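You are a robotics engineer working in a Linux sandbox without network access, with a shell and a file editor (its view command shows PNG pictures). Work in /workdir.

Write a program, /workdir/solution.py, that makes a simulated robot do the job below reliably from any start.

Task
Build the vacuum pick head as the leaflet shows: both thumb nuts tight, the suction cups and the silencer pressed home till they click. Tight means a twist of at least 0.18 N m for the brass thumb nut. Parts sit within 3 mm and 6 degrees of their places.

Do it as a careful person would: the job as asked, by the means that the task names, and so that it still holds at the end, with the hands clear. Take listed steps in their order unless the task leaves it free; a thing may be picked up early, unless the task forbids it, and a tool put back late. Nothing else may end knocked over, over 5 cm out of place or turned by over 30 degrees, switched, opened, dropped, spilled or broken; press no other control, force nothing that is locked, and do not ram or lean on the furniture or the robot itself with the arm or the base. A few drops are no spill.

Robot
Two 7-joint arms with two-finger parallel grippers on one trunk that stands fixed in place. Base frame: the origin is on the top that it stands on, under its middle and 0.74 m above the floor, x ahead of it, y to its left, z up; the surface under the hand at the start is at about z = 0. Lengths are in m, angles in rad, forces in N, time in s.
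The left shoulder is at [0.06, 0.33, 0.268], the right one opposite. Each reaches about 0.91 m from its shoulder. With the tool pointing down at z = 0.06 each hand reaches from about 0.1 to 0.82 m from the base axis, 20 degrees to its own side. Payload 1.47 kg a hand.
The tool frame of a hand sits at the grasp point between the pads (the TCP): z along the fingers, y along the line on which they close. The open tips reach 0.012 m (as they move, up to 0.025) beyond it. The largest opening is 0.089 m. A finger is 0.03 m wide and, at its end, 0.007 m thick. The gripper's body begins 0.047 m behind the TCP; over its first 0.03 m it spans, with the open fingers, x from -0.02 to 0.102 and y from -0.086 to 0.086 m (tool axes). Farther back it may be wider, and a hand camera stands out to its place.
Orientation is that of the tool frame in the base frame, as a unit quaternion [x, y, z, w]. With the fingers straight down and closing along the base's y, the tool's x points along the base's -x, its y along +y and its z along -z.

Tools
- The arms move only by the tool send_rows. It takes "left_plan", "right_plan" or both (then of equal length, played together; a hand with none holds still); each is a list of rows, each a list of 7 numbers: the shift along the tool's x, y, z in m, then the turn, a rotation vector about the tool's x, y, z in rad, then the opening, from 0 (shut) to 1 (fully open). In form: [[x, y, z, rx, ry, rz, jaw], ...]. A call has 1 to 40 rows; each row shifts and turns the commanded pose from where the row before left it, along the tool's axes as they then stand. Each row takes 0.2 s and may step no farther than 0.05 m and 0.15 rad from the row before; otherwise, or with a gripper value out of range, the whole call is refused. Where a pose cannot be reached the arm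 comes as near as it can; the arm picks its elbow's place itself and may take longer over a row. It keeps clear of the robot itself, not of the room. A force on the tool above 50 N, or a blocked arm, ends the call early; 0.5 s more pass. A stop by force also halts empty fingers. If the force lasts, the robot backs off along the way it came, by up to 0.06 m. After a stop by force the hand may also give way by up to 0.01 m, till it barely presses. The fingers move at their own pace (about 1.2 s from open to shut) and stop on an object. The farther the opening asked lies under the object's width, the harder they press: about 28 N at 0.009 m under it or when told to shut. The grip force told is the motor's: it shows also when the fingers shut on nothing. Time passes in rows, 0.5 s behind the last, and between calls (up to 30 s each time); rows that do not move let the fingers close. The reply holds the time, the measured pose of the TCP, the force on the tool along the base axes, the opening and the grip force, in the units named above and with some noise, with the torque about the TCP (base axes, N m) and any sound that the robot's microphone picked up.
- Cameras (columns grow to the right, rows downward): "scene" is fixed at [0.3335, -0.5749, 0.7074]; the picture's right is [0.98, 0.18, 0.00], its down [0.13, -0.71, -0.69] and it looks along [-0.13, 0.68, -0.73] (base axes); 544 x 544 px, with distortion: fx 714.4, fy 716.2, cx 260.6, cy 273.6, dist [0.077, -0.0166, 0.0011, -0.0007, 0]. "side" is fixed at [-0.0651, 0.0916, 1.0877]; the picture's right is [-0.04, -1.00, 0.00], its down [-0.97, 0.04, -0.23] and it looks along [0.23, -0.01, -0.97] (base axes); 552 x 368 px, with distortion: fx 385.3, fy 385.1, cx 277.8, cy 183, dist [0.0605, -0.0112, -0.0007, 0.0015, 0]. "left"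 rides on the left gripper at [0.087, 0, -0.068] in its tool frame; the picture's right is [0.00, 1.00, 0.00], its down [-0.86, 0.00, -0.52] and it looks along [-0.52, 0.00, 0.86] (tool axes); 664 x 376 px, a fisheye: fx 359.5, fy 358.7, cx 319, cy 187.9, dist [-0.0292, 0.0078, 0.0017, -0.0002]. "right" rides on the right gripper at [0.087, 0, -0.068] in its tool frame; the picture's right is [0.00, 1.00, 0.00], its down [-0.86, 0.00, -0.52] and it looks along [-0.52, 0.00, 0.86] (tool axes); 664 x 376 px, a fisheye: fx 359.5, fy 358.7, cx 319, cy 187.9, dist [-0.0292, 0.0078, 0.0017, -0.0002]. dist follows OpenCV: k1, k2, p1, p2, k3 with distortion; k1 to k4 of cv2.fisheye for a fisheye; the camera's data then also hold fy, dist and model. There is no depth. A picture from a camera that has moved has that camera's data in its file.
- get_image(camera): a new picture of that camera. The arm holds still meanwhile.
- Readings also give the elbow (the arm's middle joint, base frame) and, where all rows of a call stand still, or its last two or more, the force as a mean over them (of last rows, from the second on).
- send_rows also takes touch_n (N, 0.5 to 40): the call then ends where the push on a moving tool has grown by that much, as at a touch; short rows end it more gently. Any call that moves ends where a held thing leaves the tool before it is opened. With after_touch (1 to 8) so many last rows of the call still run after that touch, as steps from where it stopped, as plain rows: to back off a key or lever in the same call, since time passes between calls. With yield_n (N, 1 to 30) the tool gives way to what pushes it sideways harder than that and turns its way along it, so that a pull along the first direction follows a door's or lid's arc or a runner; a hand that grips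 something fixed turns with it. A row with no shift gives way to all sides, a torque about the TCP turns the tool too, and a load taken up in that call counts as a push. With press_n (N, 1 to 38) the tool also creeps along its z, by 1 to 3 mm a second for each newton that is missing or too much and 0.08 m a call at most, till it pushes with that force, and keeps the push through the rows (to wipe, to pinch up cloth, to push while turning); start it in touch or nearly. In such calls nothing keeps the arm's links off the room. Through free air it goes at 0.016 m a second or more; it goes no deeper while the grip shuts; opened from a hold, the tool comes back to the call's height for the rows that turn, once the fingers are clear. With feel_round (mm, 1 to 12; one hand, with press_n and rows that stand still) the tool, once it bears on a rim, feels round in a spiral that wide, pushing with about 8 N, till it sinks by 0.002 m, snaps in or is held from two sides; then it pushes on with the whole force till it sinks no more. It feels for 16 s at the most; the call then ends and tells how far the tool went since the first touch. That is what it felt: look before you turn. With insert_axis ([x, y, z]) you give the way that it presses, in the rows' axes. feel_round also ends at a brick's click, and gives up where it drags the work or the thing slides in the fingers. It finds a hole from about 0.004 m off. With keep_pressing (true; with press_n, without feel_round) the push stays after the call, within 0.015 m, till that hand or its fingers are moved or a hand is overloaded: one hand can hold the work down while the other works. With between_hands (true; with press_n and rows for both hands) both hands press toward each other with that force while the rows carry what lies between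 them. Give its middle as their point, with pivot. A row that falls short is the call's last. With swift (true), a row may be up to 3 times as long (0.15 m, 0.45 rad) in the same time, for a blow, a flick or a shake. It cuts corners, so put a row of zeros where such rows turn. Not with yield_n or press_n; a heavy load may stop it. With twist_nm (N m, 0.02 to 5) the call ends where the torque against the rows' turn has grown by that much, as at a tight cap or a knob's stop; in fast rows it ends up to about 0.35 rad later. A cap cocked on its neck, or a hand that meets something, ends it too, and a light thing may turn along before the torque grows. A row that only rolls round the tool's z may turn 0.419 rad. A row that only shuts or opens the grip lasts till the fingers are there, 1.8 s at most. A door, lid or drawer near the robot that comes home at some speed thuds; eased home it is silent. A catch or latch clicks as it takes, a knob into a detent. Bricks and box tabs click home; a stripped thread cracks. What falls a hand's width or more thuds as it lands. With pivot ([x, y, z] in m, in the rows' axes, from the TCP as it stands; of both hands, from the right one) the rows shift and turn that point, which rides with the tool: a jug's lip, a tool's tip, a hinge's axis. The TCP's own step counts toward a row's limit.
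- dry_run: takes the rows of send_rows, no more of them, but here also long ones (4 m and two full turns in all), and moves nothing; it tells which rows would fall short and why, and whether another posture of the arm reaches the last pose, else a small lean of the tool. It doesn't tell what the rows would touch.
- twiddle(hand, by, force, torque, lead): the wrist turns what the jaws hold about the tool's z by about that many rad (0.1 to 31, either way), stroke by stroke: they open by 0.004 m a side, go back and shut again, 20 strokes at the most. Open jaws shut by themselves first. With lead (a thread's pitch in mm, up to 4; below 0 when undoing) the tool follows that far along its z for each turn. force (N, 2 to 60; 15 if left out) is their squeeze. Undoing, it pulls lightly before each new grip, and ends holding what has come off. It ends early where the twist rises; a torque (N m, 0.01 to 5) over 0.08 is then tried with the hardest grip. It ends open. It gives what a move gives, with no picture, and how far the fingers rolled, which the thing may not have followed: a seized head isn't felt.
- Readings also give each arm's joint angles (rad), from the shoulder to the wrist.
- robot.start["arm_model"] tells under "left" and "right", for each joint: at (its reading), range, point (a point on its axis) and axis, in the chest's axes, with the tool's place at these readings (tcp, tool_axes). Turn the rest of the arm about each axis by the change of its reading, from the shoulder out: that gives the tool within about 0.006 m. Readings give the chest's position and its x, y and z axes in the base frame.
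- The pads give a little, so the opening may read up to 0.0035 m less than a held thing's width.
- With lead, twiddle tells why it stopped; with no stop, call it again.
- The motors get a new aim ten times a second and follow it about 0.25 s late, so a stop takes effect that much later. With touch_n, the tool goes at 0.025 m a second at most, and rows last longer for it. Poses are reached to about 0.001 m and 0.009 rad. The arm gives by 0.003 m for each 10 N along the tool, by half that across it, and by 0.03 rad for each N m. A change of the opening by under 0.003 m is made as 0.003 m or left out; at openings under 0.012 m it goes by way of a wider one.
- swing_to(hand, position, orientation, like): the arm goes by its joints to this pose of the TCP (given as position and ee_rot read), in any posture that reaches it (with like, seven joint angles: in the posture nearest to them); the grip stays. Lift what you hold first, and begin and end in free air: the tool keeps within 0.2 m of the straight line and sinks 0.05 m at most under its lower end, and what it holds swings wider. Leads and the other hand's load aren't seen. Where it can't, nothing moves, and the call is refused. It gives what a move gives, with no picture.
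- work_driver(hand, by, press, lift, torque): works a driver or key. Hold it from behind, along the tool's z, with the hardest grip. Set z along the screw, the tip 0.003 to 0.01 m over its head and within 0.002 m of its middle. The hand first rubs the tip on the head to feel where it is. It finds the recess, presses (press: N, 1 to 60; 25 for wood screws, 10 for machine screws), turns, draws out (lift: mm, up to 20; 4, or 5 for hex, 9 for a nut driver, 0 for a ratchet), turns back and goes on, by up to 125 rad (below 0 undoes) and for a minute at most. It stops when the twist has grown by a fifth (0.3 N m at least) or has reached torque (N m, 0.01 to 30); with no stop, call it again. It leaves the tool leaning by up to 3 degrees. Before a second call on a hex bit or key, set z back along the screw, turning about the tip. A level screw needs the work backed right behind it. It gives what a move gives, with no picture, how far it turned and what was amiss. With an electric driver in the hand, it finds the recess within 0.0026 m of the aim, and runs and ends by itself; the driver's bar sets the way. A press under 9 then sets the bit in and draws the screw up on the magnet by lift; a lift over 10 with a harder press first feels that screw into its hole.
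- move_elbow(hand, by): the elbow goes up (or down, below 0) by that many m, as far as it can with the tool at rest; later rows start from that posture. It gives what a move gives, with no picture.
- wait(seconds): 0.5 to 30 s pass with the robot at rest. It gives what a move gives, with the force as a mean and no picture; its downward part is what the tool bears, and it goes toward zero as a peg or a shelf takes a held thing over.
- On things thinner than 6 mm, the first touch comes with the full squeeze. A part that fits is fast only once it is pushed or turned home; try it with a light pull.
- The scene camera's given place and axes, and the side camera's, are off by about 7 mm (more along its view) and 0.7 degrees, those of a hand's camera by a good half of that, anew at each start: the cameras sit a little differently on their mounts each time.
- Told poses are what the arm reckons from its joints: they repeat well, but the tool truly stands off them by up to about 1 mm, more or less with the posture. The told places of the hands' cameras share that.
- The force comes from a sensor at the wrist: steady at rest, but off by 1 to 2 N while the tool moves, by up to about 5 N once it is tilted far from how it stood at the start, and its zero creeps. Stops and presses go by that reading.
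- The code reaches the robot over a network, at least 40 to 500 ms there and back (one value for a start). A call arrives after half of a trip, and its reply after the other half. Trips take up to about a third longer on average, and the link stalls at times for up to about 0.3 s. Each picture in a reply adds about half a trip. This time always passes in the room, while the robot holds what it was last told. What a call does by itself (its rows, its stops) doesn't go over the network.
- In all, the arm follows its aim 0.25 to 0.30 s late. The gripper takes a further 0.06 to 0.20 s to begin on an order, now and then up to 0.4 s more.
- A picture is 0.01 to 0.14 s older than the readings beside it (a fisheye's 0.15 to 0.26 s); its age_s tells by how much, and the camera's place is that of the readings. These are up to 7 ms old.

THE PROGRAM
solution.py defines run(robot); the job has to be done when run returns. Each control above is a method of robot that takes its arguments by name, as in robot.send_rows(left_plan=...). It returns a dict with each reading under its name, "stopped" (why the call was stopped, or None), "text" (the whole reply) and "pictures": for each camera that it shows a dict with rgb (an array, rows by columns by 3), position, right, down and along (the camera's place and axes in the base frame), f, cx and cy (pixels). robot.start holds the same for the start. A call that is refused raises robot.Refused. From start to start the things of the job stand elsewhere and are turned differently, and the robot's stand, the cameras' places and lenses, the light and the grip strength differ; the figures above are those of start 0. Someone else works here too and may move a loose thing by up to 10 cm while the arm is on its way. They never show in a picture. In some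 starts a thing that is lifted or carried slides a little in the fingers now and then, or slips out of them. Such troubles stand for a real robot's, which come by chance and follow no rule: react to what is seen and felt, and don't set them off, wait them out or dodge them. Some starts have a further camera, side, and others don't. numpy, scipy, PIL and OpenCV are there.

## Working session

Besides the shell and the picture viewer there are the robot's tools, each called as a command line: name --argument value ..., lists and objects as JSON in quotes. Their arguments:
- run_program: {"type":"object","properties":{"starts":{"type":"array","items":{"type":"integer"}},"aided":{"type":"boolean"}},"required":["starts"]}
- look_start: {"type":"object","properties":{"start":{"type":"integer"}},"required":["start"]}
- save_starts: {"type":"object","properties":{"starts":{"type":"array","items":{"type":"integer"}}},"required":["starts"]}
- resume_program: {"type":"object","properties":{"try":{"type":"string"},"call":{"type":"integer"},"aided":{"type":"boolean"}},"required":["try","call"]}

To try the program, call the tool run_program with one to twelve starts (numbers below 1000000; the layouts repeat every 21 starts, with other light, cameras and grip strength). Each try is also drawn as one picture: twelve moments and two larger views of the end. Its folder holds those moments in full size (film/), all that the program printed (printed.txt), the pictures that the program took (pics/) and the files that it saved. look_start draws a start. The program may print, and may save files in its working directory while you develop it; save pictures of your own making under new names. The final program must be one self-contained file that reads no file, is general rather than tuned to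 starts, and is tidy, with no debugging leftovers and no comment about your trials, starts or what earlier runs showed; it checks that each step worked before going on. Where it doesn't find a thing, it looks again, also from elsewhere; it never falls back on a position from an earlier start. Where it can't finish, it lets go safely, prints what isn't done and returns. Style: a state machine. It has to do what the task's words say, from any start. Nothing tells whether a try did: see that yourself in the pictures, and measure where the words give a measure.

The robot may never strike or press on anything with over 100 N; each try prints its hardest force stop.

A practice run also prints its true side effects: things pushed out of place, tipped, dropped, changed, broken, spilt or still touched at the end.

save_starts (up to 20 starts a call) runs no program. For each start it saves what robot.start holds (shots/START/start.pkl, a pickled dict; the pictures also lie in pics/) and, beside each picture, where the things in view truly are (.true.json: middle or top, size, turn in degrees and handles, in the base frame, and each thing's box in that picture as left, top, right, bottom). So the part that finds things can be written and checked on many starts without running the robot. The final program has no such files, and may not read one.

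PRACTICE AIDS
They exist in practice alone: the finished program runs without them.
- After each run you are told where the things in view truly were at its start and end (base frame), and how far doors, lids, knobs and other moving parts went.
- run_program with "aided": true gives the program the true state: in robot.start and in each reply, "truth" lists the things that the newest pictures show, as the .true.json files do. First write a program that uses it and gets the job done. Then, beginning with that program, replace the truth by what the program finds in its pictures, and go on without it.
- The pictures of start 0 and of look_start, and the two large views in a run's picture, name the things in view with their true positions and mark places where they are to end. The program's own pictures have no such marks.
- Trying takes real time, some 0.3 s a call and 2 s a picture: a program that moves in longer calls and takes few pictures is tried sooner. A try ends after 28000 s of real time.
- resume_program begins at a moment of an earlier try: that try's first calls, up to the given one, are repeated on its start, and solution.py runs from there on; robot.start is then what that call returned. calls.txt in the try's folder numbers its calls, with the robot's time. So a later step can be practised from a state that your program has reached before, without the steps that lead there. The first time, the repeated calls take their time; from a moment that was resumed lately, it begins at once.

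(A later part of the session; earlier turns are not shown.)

View /workdir/tmp/m.png

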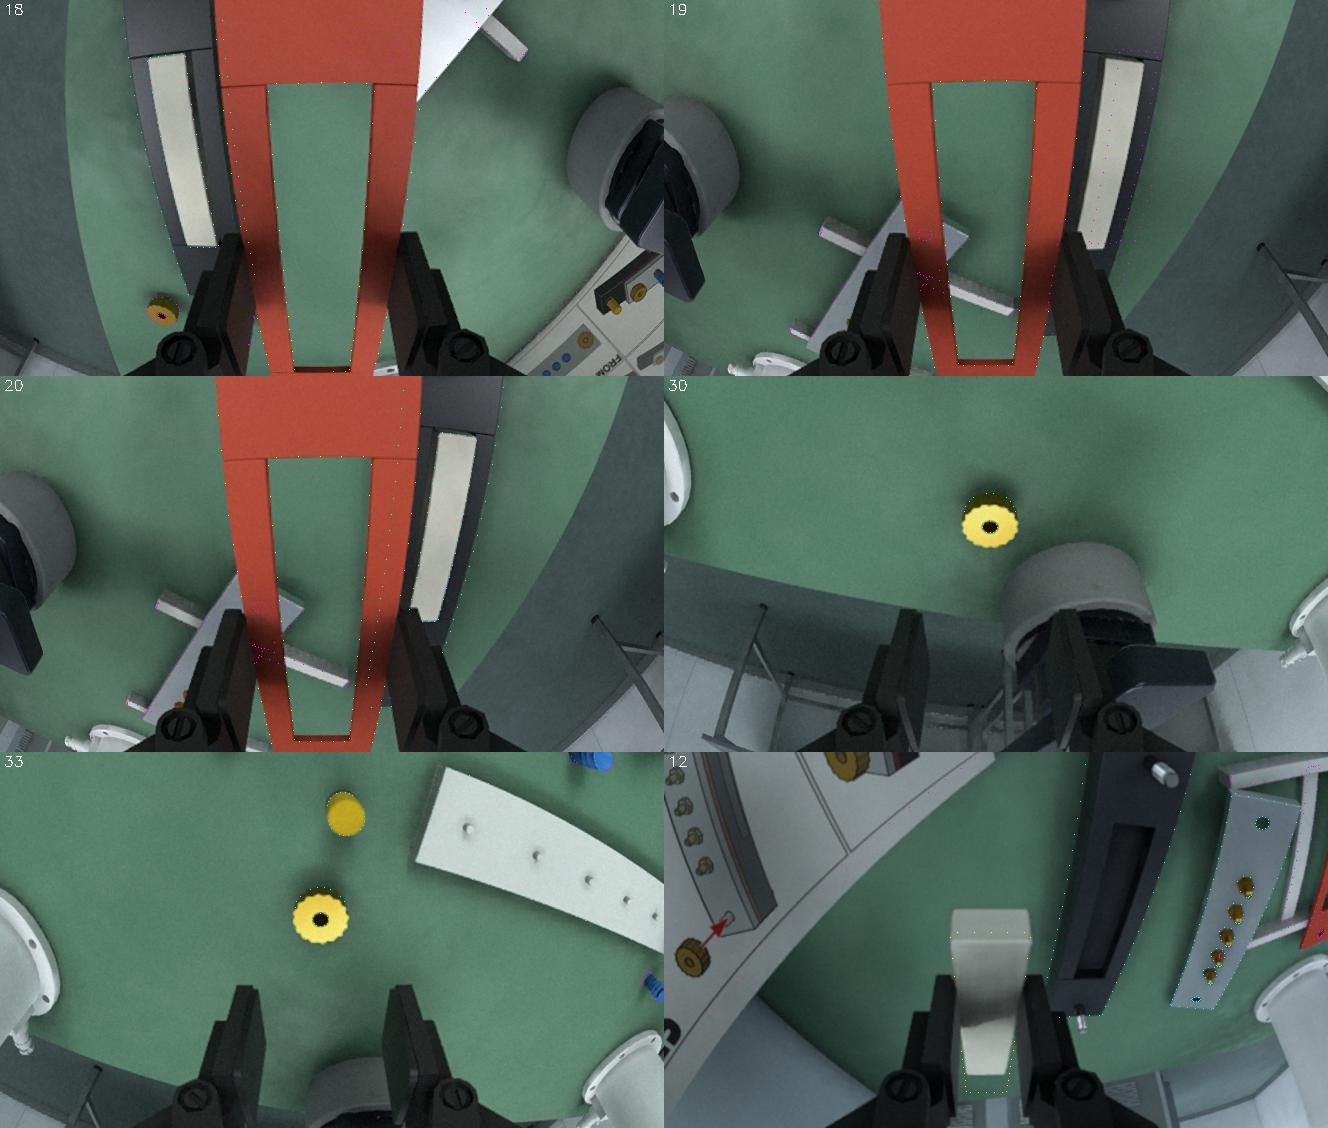

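```bash
cd /workdir && wc -l dev/*.py && cat dev/a_head.py dev/b_things.py
```

```text
   229 dev/a_head.py
   278 dev/b_things.py
   555 dev/c_sight.py
   477 dev/d_plan.py
    34 dev/e1.py
    12 dev/e2.py
    38 dev/e3.py
    39 dev/e4.py
   122 dev/e5.py
   107 dev/e_arms.py
   340 dev/f_job.py
    13 dev/x_lift.py
    35 dev/x_survey.py
    69 dev/xlib.py
    55 dev/z_log.py
  2403 total
import copy
import enum
import functools
import heapq
import itertools
from dataclasses import dataclass, field, replace

import cv2
import numpy as np
from scipy import ndimage
from scipy.spatial import ConvexHull, cKDTree
from scipy.spatial.transform import Rotation

HANDS = ("left", "right")
SIDE = {"left": -1.0, "right": 1.0}
OTHER = {"left": "right", "right": "left"}
UP = np.array([0.0, 0.0, 1.0])
rad = np.radians


class Trouble(Exception):
    """A step did not work; the state machine looks again and tries anew."""


# ---------------------------------------------------------------- geometry

def unit(v):
    return v / np.maximum(np.linalg.norm(v, axis=-1, keepdims=True), 1e-12)


def dot(a, b):
    return np.sum(a * b, axis=-1)


def wrap(angle):
    return (angle + np.pi) % (2 * np.pi) - np.pi


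def pose(shift=(0, 0, 0), turn=(0, 0, 0)):
    """4 x 4 pose (or a stack of them) from a shift and a rotation vector."""
    shift, turn = np.broadcast_arrays(np.asarray(shift, float), np.asarray(turn, float))
    out = np.zeros(shift.shape[:-1] + (4, 4))
    turns = Rotation.from_rotvec(turn.reshape(-1, 3).copy()).as_matrix()
    out[..., :3, :3] = turns.reshape(shift.shape[:-1] + (3, 3))
    out[..., :3, 3] = shift
    out[..., 3, 3] = 1
    return out


def about(axis, angle):
    """Pose (or a stack) that turns about the x, y or z axis: 0, 1 or 2."""
    return pose(turn=np.asarray(angle, float)[..., None] * np.eye(3)[axis])


def inverse(frame):
    return np.linalg.inv(frame)


def carry(frame, points):
    """Points given in a frame (or a stack of frames), in its parent frame."""
    points = np.asarray(points, float)
    if points.ndim == 1:
        return frame[..., :3, :3] @ points + frame[..., :3, 3]
    return points @ np.swapaxes(frame[..., :3, :3], -1, -2) + frame[..., None, :3, 3]


def shifted(frame, by):
    out = np.array(frame)
    out[..., :3, 3] += by
    return out


def distance(one, other):
    return np.linalg.norm(one[:3, 3] - other[:3, 3])


def turn_of(frame):
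    return Rotation.from_matrix(frame[..., :3, :3]).as_rotvec()


def yaw_of(frame):
    return np.arctan2(frame[..., 1, 0], frame[..., 0, 0])


def lean_of(frame):
    """Angle between a tool's z and straight down."""
    return np.arccos(np.clip(-frame[..., 2, 2], -1, 1))


def flat(x, y, yaw=0.0, z=0.0):
    return pose((x, y, z), (0, 0, yaw))


POINTING_DOWN = about(0, np.pi)


def tool_at(point, yaw, lean=0.0):
    """Tool pose with its x toward yaw; a positive lean tips its z that way too."""
    return shifted(about(2, yaw) @ POINTING_DOWN @ about(1, lean), point)


# -------------------------------------------------------------------- arms
# The left arm mirrors the right one. Links are given for the folded right arm.

SHOULDER = np.array([0.06, -0.33, 0.268])
JOINT_POINTS = np.array([[0, 0, 0], [0, 0, 0], [0, 0, .293], [.0525, 0, .293],
                         [.13, 0, -.0495], [.13, 0, -.0495], [.206, 0, -.1465]])
JOINT_AXES = np.array([[0, 0, 1], [0, 1, 0], [0, 0, 1], [0, 1, 0],
                       [0, 0, -1], [0, 1, 0], [0, 0, -1]], float)
JOINT_ZERO = np.array([0, 0, 0, np.pi, 0, 0, 0])
FOLDED_TOOL = pose((.206, 0, -.2965)) @ POINTING_DOWN
WRIST_BACK, WRIST_OUT = 0.247, 0.076
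UPPER_ARM, FOREARM = np.hypot(.0525, .293), np.hypot(.0775, .3425)
UPPER_BEND, FORE_BEND = np.arctan2(.0525, .293), np.arctan2(.0775, .3425)
LINKS = [(0, (0, 0, -.25), (0, 0, -.1), .048), (1, (0, 0, -.1), (0, 0, 0), .048),
         (1, (0, 0, 0), (0, .07, 0), .048), (2, (0, .08, 0), (0, .08, .118), .046),
         (2, (0, .08, .118), (0, 0, .118), .046), (2, (0, 0, .118), (0, 0, .2), .044),
         (3, (0, 0, .2), (.0525, 0, .293), .044), (4, (.0525, -.07, .293), (.13, -.07, .213), .042),
         (4, (.13, -.07, .213), (.13, 0, .15), .042), (5, (.13, 0, .15), (.13, .05, -.0495), .042),
         (6, (.13, 0, -.0495), (.206, 0, -.0495), .042), (6, (.206, 0, -.0495), (.206, 0, -.14), .041)]


def beads(start, end, radius, gap=0.03):
    """A capsule as a row of spheres (x, y, z, radius)."""
    count = int(np.ceil(np.linalg.norm(np.subtract(end, start)) / gap)) + 1
    return np.c_[np.linspace(start, end, count), np.full(count, radius)]


LINK_BEADS = [np.vstack([beads(a, b, r) for n, a, b, r in LINKS if n == link]) for link in range(7)]
BEAD_LINK = np.concatenate([np.full(len(b), n) for n, b in enumerate(LINK_BEADS)])


def base_of(hand):
    return SHOULDER[:2] * [1, SIDE[hand]]


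def mirrored(hand, tool):
    flip = np.array([1, SIDE[hand], 1, 1])
    return tool * flip * flip[:, None]


def link_frames(joints):
    """Poses of the right arm's links at these joint angles (one set or a stack)."""
    joints = np.asarray(joints, float) - JOINT_ZERO
    frames = [np.broadcast_to(pose(SHOULDER), joints.shape[:-1] + (4, 4))]
    for n, point in enumerate(JOINT_POINTS):
        frames.append(frames[-1] @ pose(point, joints[..., n, None] * JOINT_AXES[n]) @ pose(-point))
    return frames


def arm_at(hand, joints):
    """The tool's pose, and spheres that cover the arm's links."""
    frames = link_frames(joints)
    spheres = np.concatenate([place_beads(f, b) for f, b in zip(frames, LINK_BEADS)], axis=-2)
    return mirrored(hand, frames[7] @ FOLDED_TOOL), spheres * [1, SIDE[hand], 1, 1]


def place_beads(frame, spheres):
    centres = carry(frame, spheres[:, :3])
    return np.concatenate([centres, np.broadcast_to(spheres[:, 3:], centres.shape[:-1] + (1,))], -1)


def posture(hand, tool):
    """Elbow-up joint angles for tool poses, and how far (rad) they stay from the joints' ends."""
    tool = mirrored(hand, tool)
    along = tool[..., :3, 2]
    head = tool[..., :3, 3] - WRIST_BACK * along - SHOULDER
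    forearm = unit(head * [1, 1, 0]) - 0.5 * UP
    outward = np.zeros_like(head)
    for _ in range(14):
        aim = unit(forearm - dot(forearm, along)[..., None] * along)
        outward = unit(0.4 * outward + 0.6 * aim)
        wrist = head - WRIST_OUT * outward
        heading = unit(wrist * [1, 1, 0])
        reach = np.linalg.norm(wrist, axis=-1)
        at_shoulder = np.arccos(np.clip(
            (UPPER_ARM ** 2 + reach ** 2 - FOREARM ** 2) / (2 * UPPER_ARM * reach), -1, 1))
        at_elbow = np.arccos(np.clip(
            (UPPER_ARM ** 2 + FOREARM ** 2 - reach ** 2) / (2 * UPPER_ARM * FOREARM), -1, 1))
        q2 = np.arccos(wrist[..., 2] / reach) - at_shoulder - UPPER_BEND
        q4 = np.pi - at_elbow + UPPER_BEND + FORE_BEND
        forearm = np.sin(q2 + q4)[..., None] * heading + np.cos(q2 + q4)[..., None] * UP
    across, hinge = np.cross(UP, heading), np.cross(outward, along)
    q1 = np.arctan2(heading[..., 1], heading[..., 0])
    q5 = np.arctan2(dot(np.cross(across, hinge), forearm), dot(across, hinge))
    q6 = np.arccos(np.clip(dot(forearm, along), -1, 1))
    q7 = np.arctan2(dot(np.cross(outward, tool[..., :3, 0]), along), dot(outward, tool[..., :3, 0]))
    room = np.min([2.6 - abs(q1), q2 + 1.9, 3.14 - q4, q4 - 0.75, 2.2 - abs(q5), q6 - 0.2,
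                   3.0 - q6, 2.95 - abs(q7), 0.4 - 4 * np.linalg.norm(aim - outward, axis=-1)], axis=0)
    return np.stack([q1, q2, 0 * q1, q4, q5, q6, q7], -1), room


def around_base(hand, radius, heading, height, lean=0.0):
    """Tool pose at a heading from the arm's base (positive: inward), the camera on its far side."""
    point = SHOULDER * [1, 1, 0] + [radius * np.cos(heading), radius * np.sin(heading), height]
    return mirrored(hand, tool_at(point, heading, lean))


# -------------------------------------------------------------------- hand

WIDEST, HALF_FINGER = 0.0888, 0.015
BODY_BEADS = np.vstack([
    beads((0, -.016, -.095), (0, .016, -.095), .038), beads((0, -.008, -.13), (0, .008, -.13), .04),
    beads((0, -.035, -.07), (0, .035, -.07), .02), beads((.035, 0, -.13), (.08, 0, -.08), .012, .015),
    [[.088, 0, -.07, .023], [-.044, 0, -.11, .023]]])
POST_BEADS = np.vstack([[[0, 0, .01, .047], [0, 0, .04, .045]],
                        beads((-.08, 0, .1), (.045, 0, .1), .024, .015),
                        beads((-.02, 0, .1), (-.15, 0, .7), .022, .025)])


def tip(opening):
    """How far the finger tips stand beyond the TCP."""
    return np.sqrt(0.055 ** 2 - (opening / 2 - 0.009) ** 2) - 0.0309


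def finger_beads(opening):
    """Spheres that cover both fingers, in the tool's frame."""
    finger = [(x, .0035, -back, .0035) for x in np.linspace(-.0115, .0115, 5) for back in (.0035, .009, .015)]
    finger += [(x, .006, -back, .006) for x in (-.009, 0, .009) for back in (.024, .033, .042)]
    finger += [(-.005, .013, -.05, .012), (.005, .013, -.05, .012), (0, .022, -.067, .02)]
    finger = np.array(finger) + [0, opening / 2, tip(opening), 0]
    return np.vstack([finger, finger * [1, -1, 1, 1]])


def base_beads(hand):
    """Spheres that cover the flange and the plugs at an arm's foot."""
    turns = np.linspace(0, 2 * np.pi, 24, endpoint=False)
    flange = np.c_[.053 * np.cos(turns), .053 * np.sin(turns), 0 * turns + .004, 0 * turns + .011]
    return np.vstack([flange, beads((-.05, 0, .03), (-.085, 0, .03), .025, .02)]) + [*base_of(hand), 0, 0]


# ------------------------------------------------------------------ things
# A thing's frame lies in the middle of its underside, with x along its length.

STUDS, MIDDLE, PORT = (-0.1215, 0.0725), -0.0245, 0.1215
BARBS = (-0.05, -0.025, 0.0, 0.025, 0.05)


def block(x, y, half_x, half_y, low, high, corner=0.0):
    """A box with round corners: its pose, and its half sizes with the corners' radius."""
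    return pose((x, y, (low + high) / 2)), (half_x, half_y, (high - low) / 2, corner)


def pillar(x, radius, low, high):
    return block(x, 0, radius, radius, low, high, radius)


def circle(x, radius, z, count=24):
    turns = (np.arange(count) + 0.5) * 2 * np.pi / count
    return np.c_[x + radius * np.sin(turns), radius * np.cos(turns), np.full(count, z)]


def lathe(x, profile):
    """Points on a turned shape, from pairs of height and radius."""
    return np.vstack([circle(x, radius, z) for z, radius in profile])


@dataclass
class Rim:
    """Edges across which a colour's channel falls; where a side shows, they lie lower by sink."""
    colour: str
    points: np.ndarray
    along: np.ndarray
    outward: np.ndarray
    sink: float = 0.0
    side: float = 0.0  # 1 if it shows only from above, -1 if only from below


def border(colour, frame, half_x, half_y, hole=False, sink=0.0):
    """The rim of a rectangle that lies in a frame's xy plane."""
    rows = []
    for axis, length, offset in ((0, half_x, half_y), (1, half_y, half_x)):
        along, outward = np.eye(3)[axis], np.eye(3)[1 - axis]
        steps = np.linspace(-1, 1, int(np.clip(length / 0.004, 5, 26))) * (length - 0.002)
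        rows += [(step * along + side * offset * outward, along, side * outward)
                 for side in (1, -1) for step in steps]
    points, along, outward = np.swapaxes(rows, 0, 1) @ frame[:3, :3].T
    return Rim(colour, points + frame[:3, 3], along, -outward if hole else outward, sink)


def bore(colour, x, radius, z, side=1):
    outward = circle(0, 1.0, 0.0, 12)
    return Rim(colour, outward * radius + [x, 0, z], np.cross(UP, outward), -outward, side=side)


def patches(colour, *boxes):
    """Rectangles (x, y, half sizes) of one colour with bare table round them, as seen from above."""
    return [(paint, x, y, half_x + grow, half_y + grow)
            for paint, grow in (("table", 0.013), (None, 0.004), (colour, -0.001))
            for x, y, half_x, half_y in boxes]


@dataclass(eq=False)
class Kind:
    name: str
    colour: str
    solids: list
    rims: list = ()     # edges to match in pictures
    knobs: list = ()    # colours and point clouds whose outlines are matched
    face: list = ()     # coloured rectangles to search for; round parts have none
    waist: float = 0.0  # height on which the pads are centred
    levels: list = ()   # heights to which the finger tips may come down, the best first

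    def __post_init__(self):
        self.round = not self.face
        for frame, size in self.solids[:1]:
            self.half_length, self.width, self.top = size[0], 2 * size[1], frame[2, 3] + size[2]


def lifted(z, x=0.0):
    return pose((x, 0, z))


MANIFOLD = Kind(
    "manifold", "dark",
    [block(0, 0, .137, .024, 0, .024)] + [pillar(x, .004, .024, .048) for x in STUDS],
    rims=[border("dark", lifted(.024), .1372, .024, sink=.024), bore("blue", PORT, .004, .024)],
    knobs=[("blue", circle(PORT, .0072, .024))],
    face=patches("dark", (0, 0, .137, .024)) + [("blue", PORT, 0, .005, .005)], waist=.016, levels=[.006])
BARE_POCKET = Kind("pocket", "dark", [], rims=[border("pale", lifted(.024, MIDDLE), .062, .012, hole=True)])
BARE_STUDS = Kind("studs", "pale", [],
                  knobs=[("pale", lathe(x, [(.036, .0038), (.047, .0038), (.048, .003)])) for x in STUDS])
FILTER = Kind(
    "filter", "pale", [block(0, 0, .061, .011, 0, .013)],
    rims=[border("pale", lifted(.0125), .0607, .0107)],
    face=patches("pale", (0, 0, .061, .011)), waist=.011, levels=[.0065])
GASKET = Kind(
    "gasket", "red", [block(0, 0, .113, .024, 0, .004)],
    rims=[border("pale", lifted(.004), .113, .024), border("pale", lifted(.004), .064, .0125, hole=True),
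          bore("pale", -.097, .0045, .004), bore("pale", .097, .0045, .004)],
    face=patches("red", (0, 0, .113, .024)) + [(None, 0, 0, .066, .015)], waist=.003, levels=[-.001])
PLATE = Kind(
    "cup plate", "pale", [block(0, 0, .113, .024, 0, .008)] + [pillar(x, .005, .008, .02) for x in BARBS],
    rims=[border("pale", lifted(.008), .113, .024),
          bore("pale", -.097, .0045, .008), bore("pale", .097, .0045, .008)],
    knobs=[("gold", np.vstack([circle(0, .006, z, 6)[:, [1, 0, 2]] + [x, 0, 0] for z in (.008, .012)]
                              + [circle(x, .0023, .02, 12)])) for x in BARBS],
    face=patches("pale", (0, 0, .113, .024)) + [("gold", x, 0, .004, .004) for x in BARBS],
    waist=.006, levels=[.001])
NUT = Kind(
    "thumb nut", "gold", [pillar(0, .014, 0, .016)],
    rims=[bore("pale", 0, .004, .016), bore("pale", 0, .004, 0, side=-1)],
    knobs=[("gold", lathe(0, [(.005, .0138), (.016, .0138)]))], waist=.012, levels=[.003, .008])
CUP = Kind(
    "suction cup", "blue", [pillar(0, .0075, 0, .025)],
    knobs=[("blue", lathe(0, [(0, .0067), (.0137, .0075), (.025, .0075)]))],
    waist=.019, levels=[.006, .012, .017])
SILENCER = Kind(
    "silencer", "gold", [pillar(0, .0076, .008, .039), pillar(0, .004, 0, .008)],
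    knobs=[("gold", lathe(0, [(.0125, .0074), (.038, .0074), (.039, .0064)]))],
    waist=.03, levels=[.017, .026])
BOARD = Kind(
    "peg board", "pale", [block(0, 0, .135, .025, 0, .016), block(0, 0, .11, .002, .016, .021)],
    rims=[border("pale", lifted(.016), .135, .025)], face=patches("pale", (0, 0, .135, .025)))
REST = Kind(
    "plate rest", "pale",
    [block(x, 0, .005, .08, 0, .014) for x in (-.078, .078)] + [block(0, 0, .073, .007, 0, .006)],
    rims=[border("pale", lifted(.014, x), .005, .08) for x in (-.078, .078)]
    + [border("pale", lifted(.006), .073, .007)],
    face=patches("pale", (-.078, 0, .005, .08), (.078, 0, .005, .08), (0, 0, .073, .007)))
SHEET = pose((0, -.018, .133), (rad(59.5), 0, 0))
EASEL = Kind(
    "leaflet", "pale", [block(0, 0, .21, .0965, 0, .004), (SHEET @ lifted(-.05), (.21, .154, .05, 0))],
    rims=[border("pale", SHEET, .21, .153)],
    face=[("table", 0, -.1, .235, .025), (None, 0, 0, .214, .1), ("pale", 0, -.07, .21, .025)])
WALL = Kind("wall", "pale", [block(0, 0, .01, 1.5, 0, .38)])
FLAT_KINDS = (EASEL, GASKET, MANIFOLD, PLATE, BOARD, FILTER, REST)
PARTS = (MANIFOLD, FILTER, GASKET, PLATE, NUT, CUP, SILENCER)


@dataclass(eq=False)
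class Seat:
    """A part's place along the manifold, and the heights of its underside on the way there."""
    name: str
    kind: Kind
    x: float
    entry: float  # where it meets the manifold if it is off centre
    sunk: float   # how deep the hand brings it before it is let go, pressed or turned
    home: float

    @property
    def place(self):
        return lifted(self.home, self.x)


SEATS = ([Seat("filter in its pocket", FILTER, MIDDLE, .024, .0175, .0145),
          Seat("gasket over the studs", GASKET, MIDDLE, .048, .024, .024),
          Seat("cup plate over the studs", PLATE, MIDDLE, .048, .028, .028)]
         + [Seat(f"thumb nut {n + 1} tight", NUT, x, .048, .0434, .036) for n, x in enumerate(STUDS)]
         + [Seat(f"suction cup {n + 1} clicked home", CUP, MIDDLE + x, .048, .0402, .0402)
            for n, x in enumerate(BARBS)]
         + [Seat("silencer clicked home", SILENCER, PORT, .024, .017, .016)])


@dataclass(eq=False)
class Thing:
    kind: Kind
    frame: np.ndarray
    seen_from: float = 1.0                       # distance of the best look at it
    fresh: bool = False                          # whether the newest picture placed it
    fitted: dict = field(default_factory=dict)   # seats that are taken, with the height of each part

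    def members(self):
        """Its own kind and those of the parts on it, each with its place in the thing's frame."""
        return [(self.kind, np.eye(4))] + [(seat.kind, lifted(z, seat.x)) for seat, z in self.fitted.items()]

    def features(self):
        """The members whose edges show in pictures."""
        kinds = {seat.kind for seat in self.fitted}
        bare = [kind for kind, cover in ((BARE_POCKET, FILTER), (BARE_STUDS, GASKET))
                if self.kind is MANIFOLD and cover not in kinds]
        own, *parts = self.members()
        return ([own] + [(kind, np.eye(4)) for kind in bare]
                + [(kind, place) for kind, place in parts if PLATE not in kinds or kind not in (FILTER, GASKET)])

    def placed(self):
        return [(kind, self.frame @ place) for kind, place in self.members()]

    @property
    def middle(self):
        return carry(self.frame, (0, 0, self.kind.top / 2))

    def beads(self):
        """Spheres along its solids' edges, in its own frame."""
        out = []
        for kind, place in self.members():
            for frame, (half_x, half_y, half_z, corner) in kind.solids:
                radius = min(half_y, half_z)
                counts = np.ceil((np.array([half_x, half_y, half_z]) - radius) / max(radius, 0.006)) + 1
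                spans = [np.linspace(radius - half, half - radius, int(min(count, 12)))
                         for half, count in zip((half_x, half_y, half_z), counts)]
                points = np.array(list(itertools.product(*spans)))
                points = points[np.hypot(*points[:, :2].T) <= (corner or 1)]
                out.append(np.c_[carry(place @ frame, points), np.full(len(points), radius)])
        return np.vstack(out)


def resting(kind, quarters):
    """A part's frame over the point below its middle, tipped by so many quarter turns."""
    tipped = about(1, quarters * np.pi / 2)
    return lifted(np.abs(tipped[2, :3]) @ (kind.width, 0, kind.top) / 2) @ tipped @ lifted(-kind.top / 2)


def attitude(thing):
    """Whether it stands (0), lies (1) or stands on its head (2)."""
    return int(round(np.arccos(np.clip(thing.frame[2, 2], -1, 1)) / (np.pi / 2)))


def aslant(thing):
    """Whether a flat thing leans on something with one of its long edges."""
    return not thing.kind.round and abs(thing.frame[2, 1]) > 0.14


def stance(thing):
    """The frame below its middle over which the fingers come down."""
    if aslant(thing):
        roll = np.arctan2(thing.frame[2, 1], thing.frame[2, 2])
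        return shifted(thing.frame @ about(0, -roll), -thing.kind.width / 2 * abs(np.sin(roll)) * UP)
    return thing.frame @ inverse(resting(thing.kind, attitude(thing)))


class Solids:
    """The bodies of some things, for distances and lines of sight."""
    FACES = unit(np.array([[1, 0, 0], [0, 1, 0], [0, 0, 1], [1, 1, 0], [1, -1, 0]], float))

    def __init__(self, members):
        self.solids = [(inverse(frame @ place), np.array(size))
                       for kind, frame in members for place, size in kind.solids]

    @classmethod
    def of(cls, things):
        return cls([member for thing in things for member in thing.placed()])

    def __add__(self, other):
        both = Solids([])
        both.solids = self.solids + other.solids
        return both

    def distance(self, points, enough=0.08):
        """Distance of points from the nearest body, negative inside, and at most enough."""
        spread = points.reshape(-1, 3)
        out = np.full(len(spread), enough)
        for into, size in self.solids:
            centre = -into[:3, :3].T @ into[:3, 3]
            span = np.abs(into[:3, :3].T) @ size[:3] + enough
            near = np.flatnonzero(np.abs(spread[:, 1] - centre[1]) < span[1])
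            near = near[np.all(np.abs(spread[near] - centre) < span, axis=1)]
            x, y, z = (np.abs(carry(into, spread[near])) - size[:3] + size[3] * np.array([1, 1, 0])).T
            side = np.hypot(np.maximum(x, 0), np.maximum(y, 0)) + np.minimum(np.maximum(x, y), 0) - size[3]
            gap = np.hypot(np.maximum(side, 0), np.maximum(z, 0)) + np.minimum(np.maximum(side, z), 0)
            out[near] = np.minimum(out[near], gap)
        return out.reshape(points.shape[:-1])

    def depth(self, eye, rays):
        """How far rays from an eye run till they meet a body."""
        spread = rays.reshape(-1, 3)
        out = np.full(len(spread), np.inf)
        for into, size in self.solids:
            start = carry(into, eye)
            near = np.flatnonzero((spread @ (start @ into[:3, :3])) ** 2 > start @ start - size[:3] @ size[:3])
            if len(near):
                half = np.r_[size[:3], [(size[0] + size[1] - 2 * size[3]) / np.sqrt(2) + size[3]] * 2]
                start, slope = self.FACES @ start, spread[near] @ (self.FACES @ into[:3, :3]).T + 1e-9
                one, other = (-half - start) / slope, (half - start) / slope
                enter, leave = np.minimum(one, other).max(-1), np.maximum(one, other).min(-1)
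                out[near] = np.minimum(out[near], np.where((enter < leave) & (enter > 0), enter, np.inf))
        return out.reshape(rays.shape[:-1])
```

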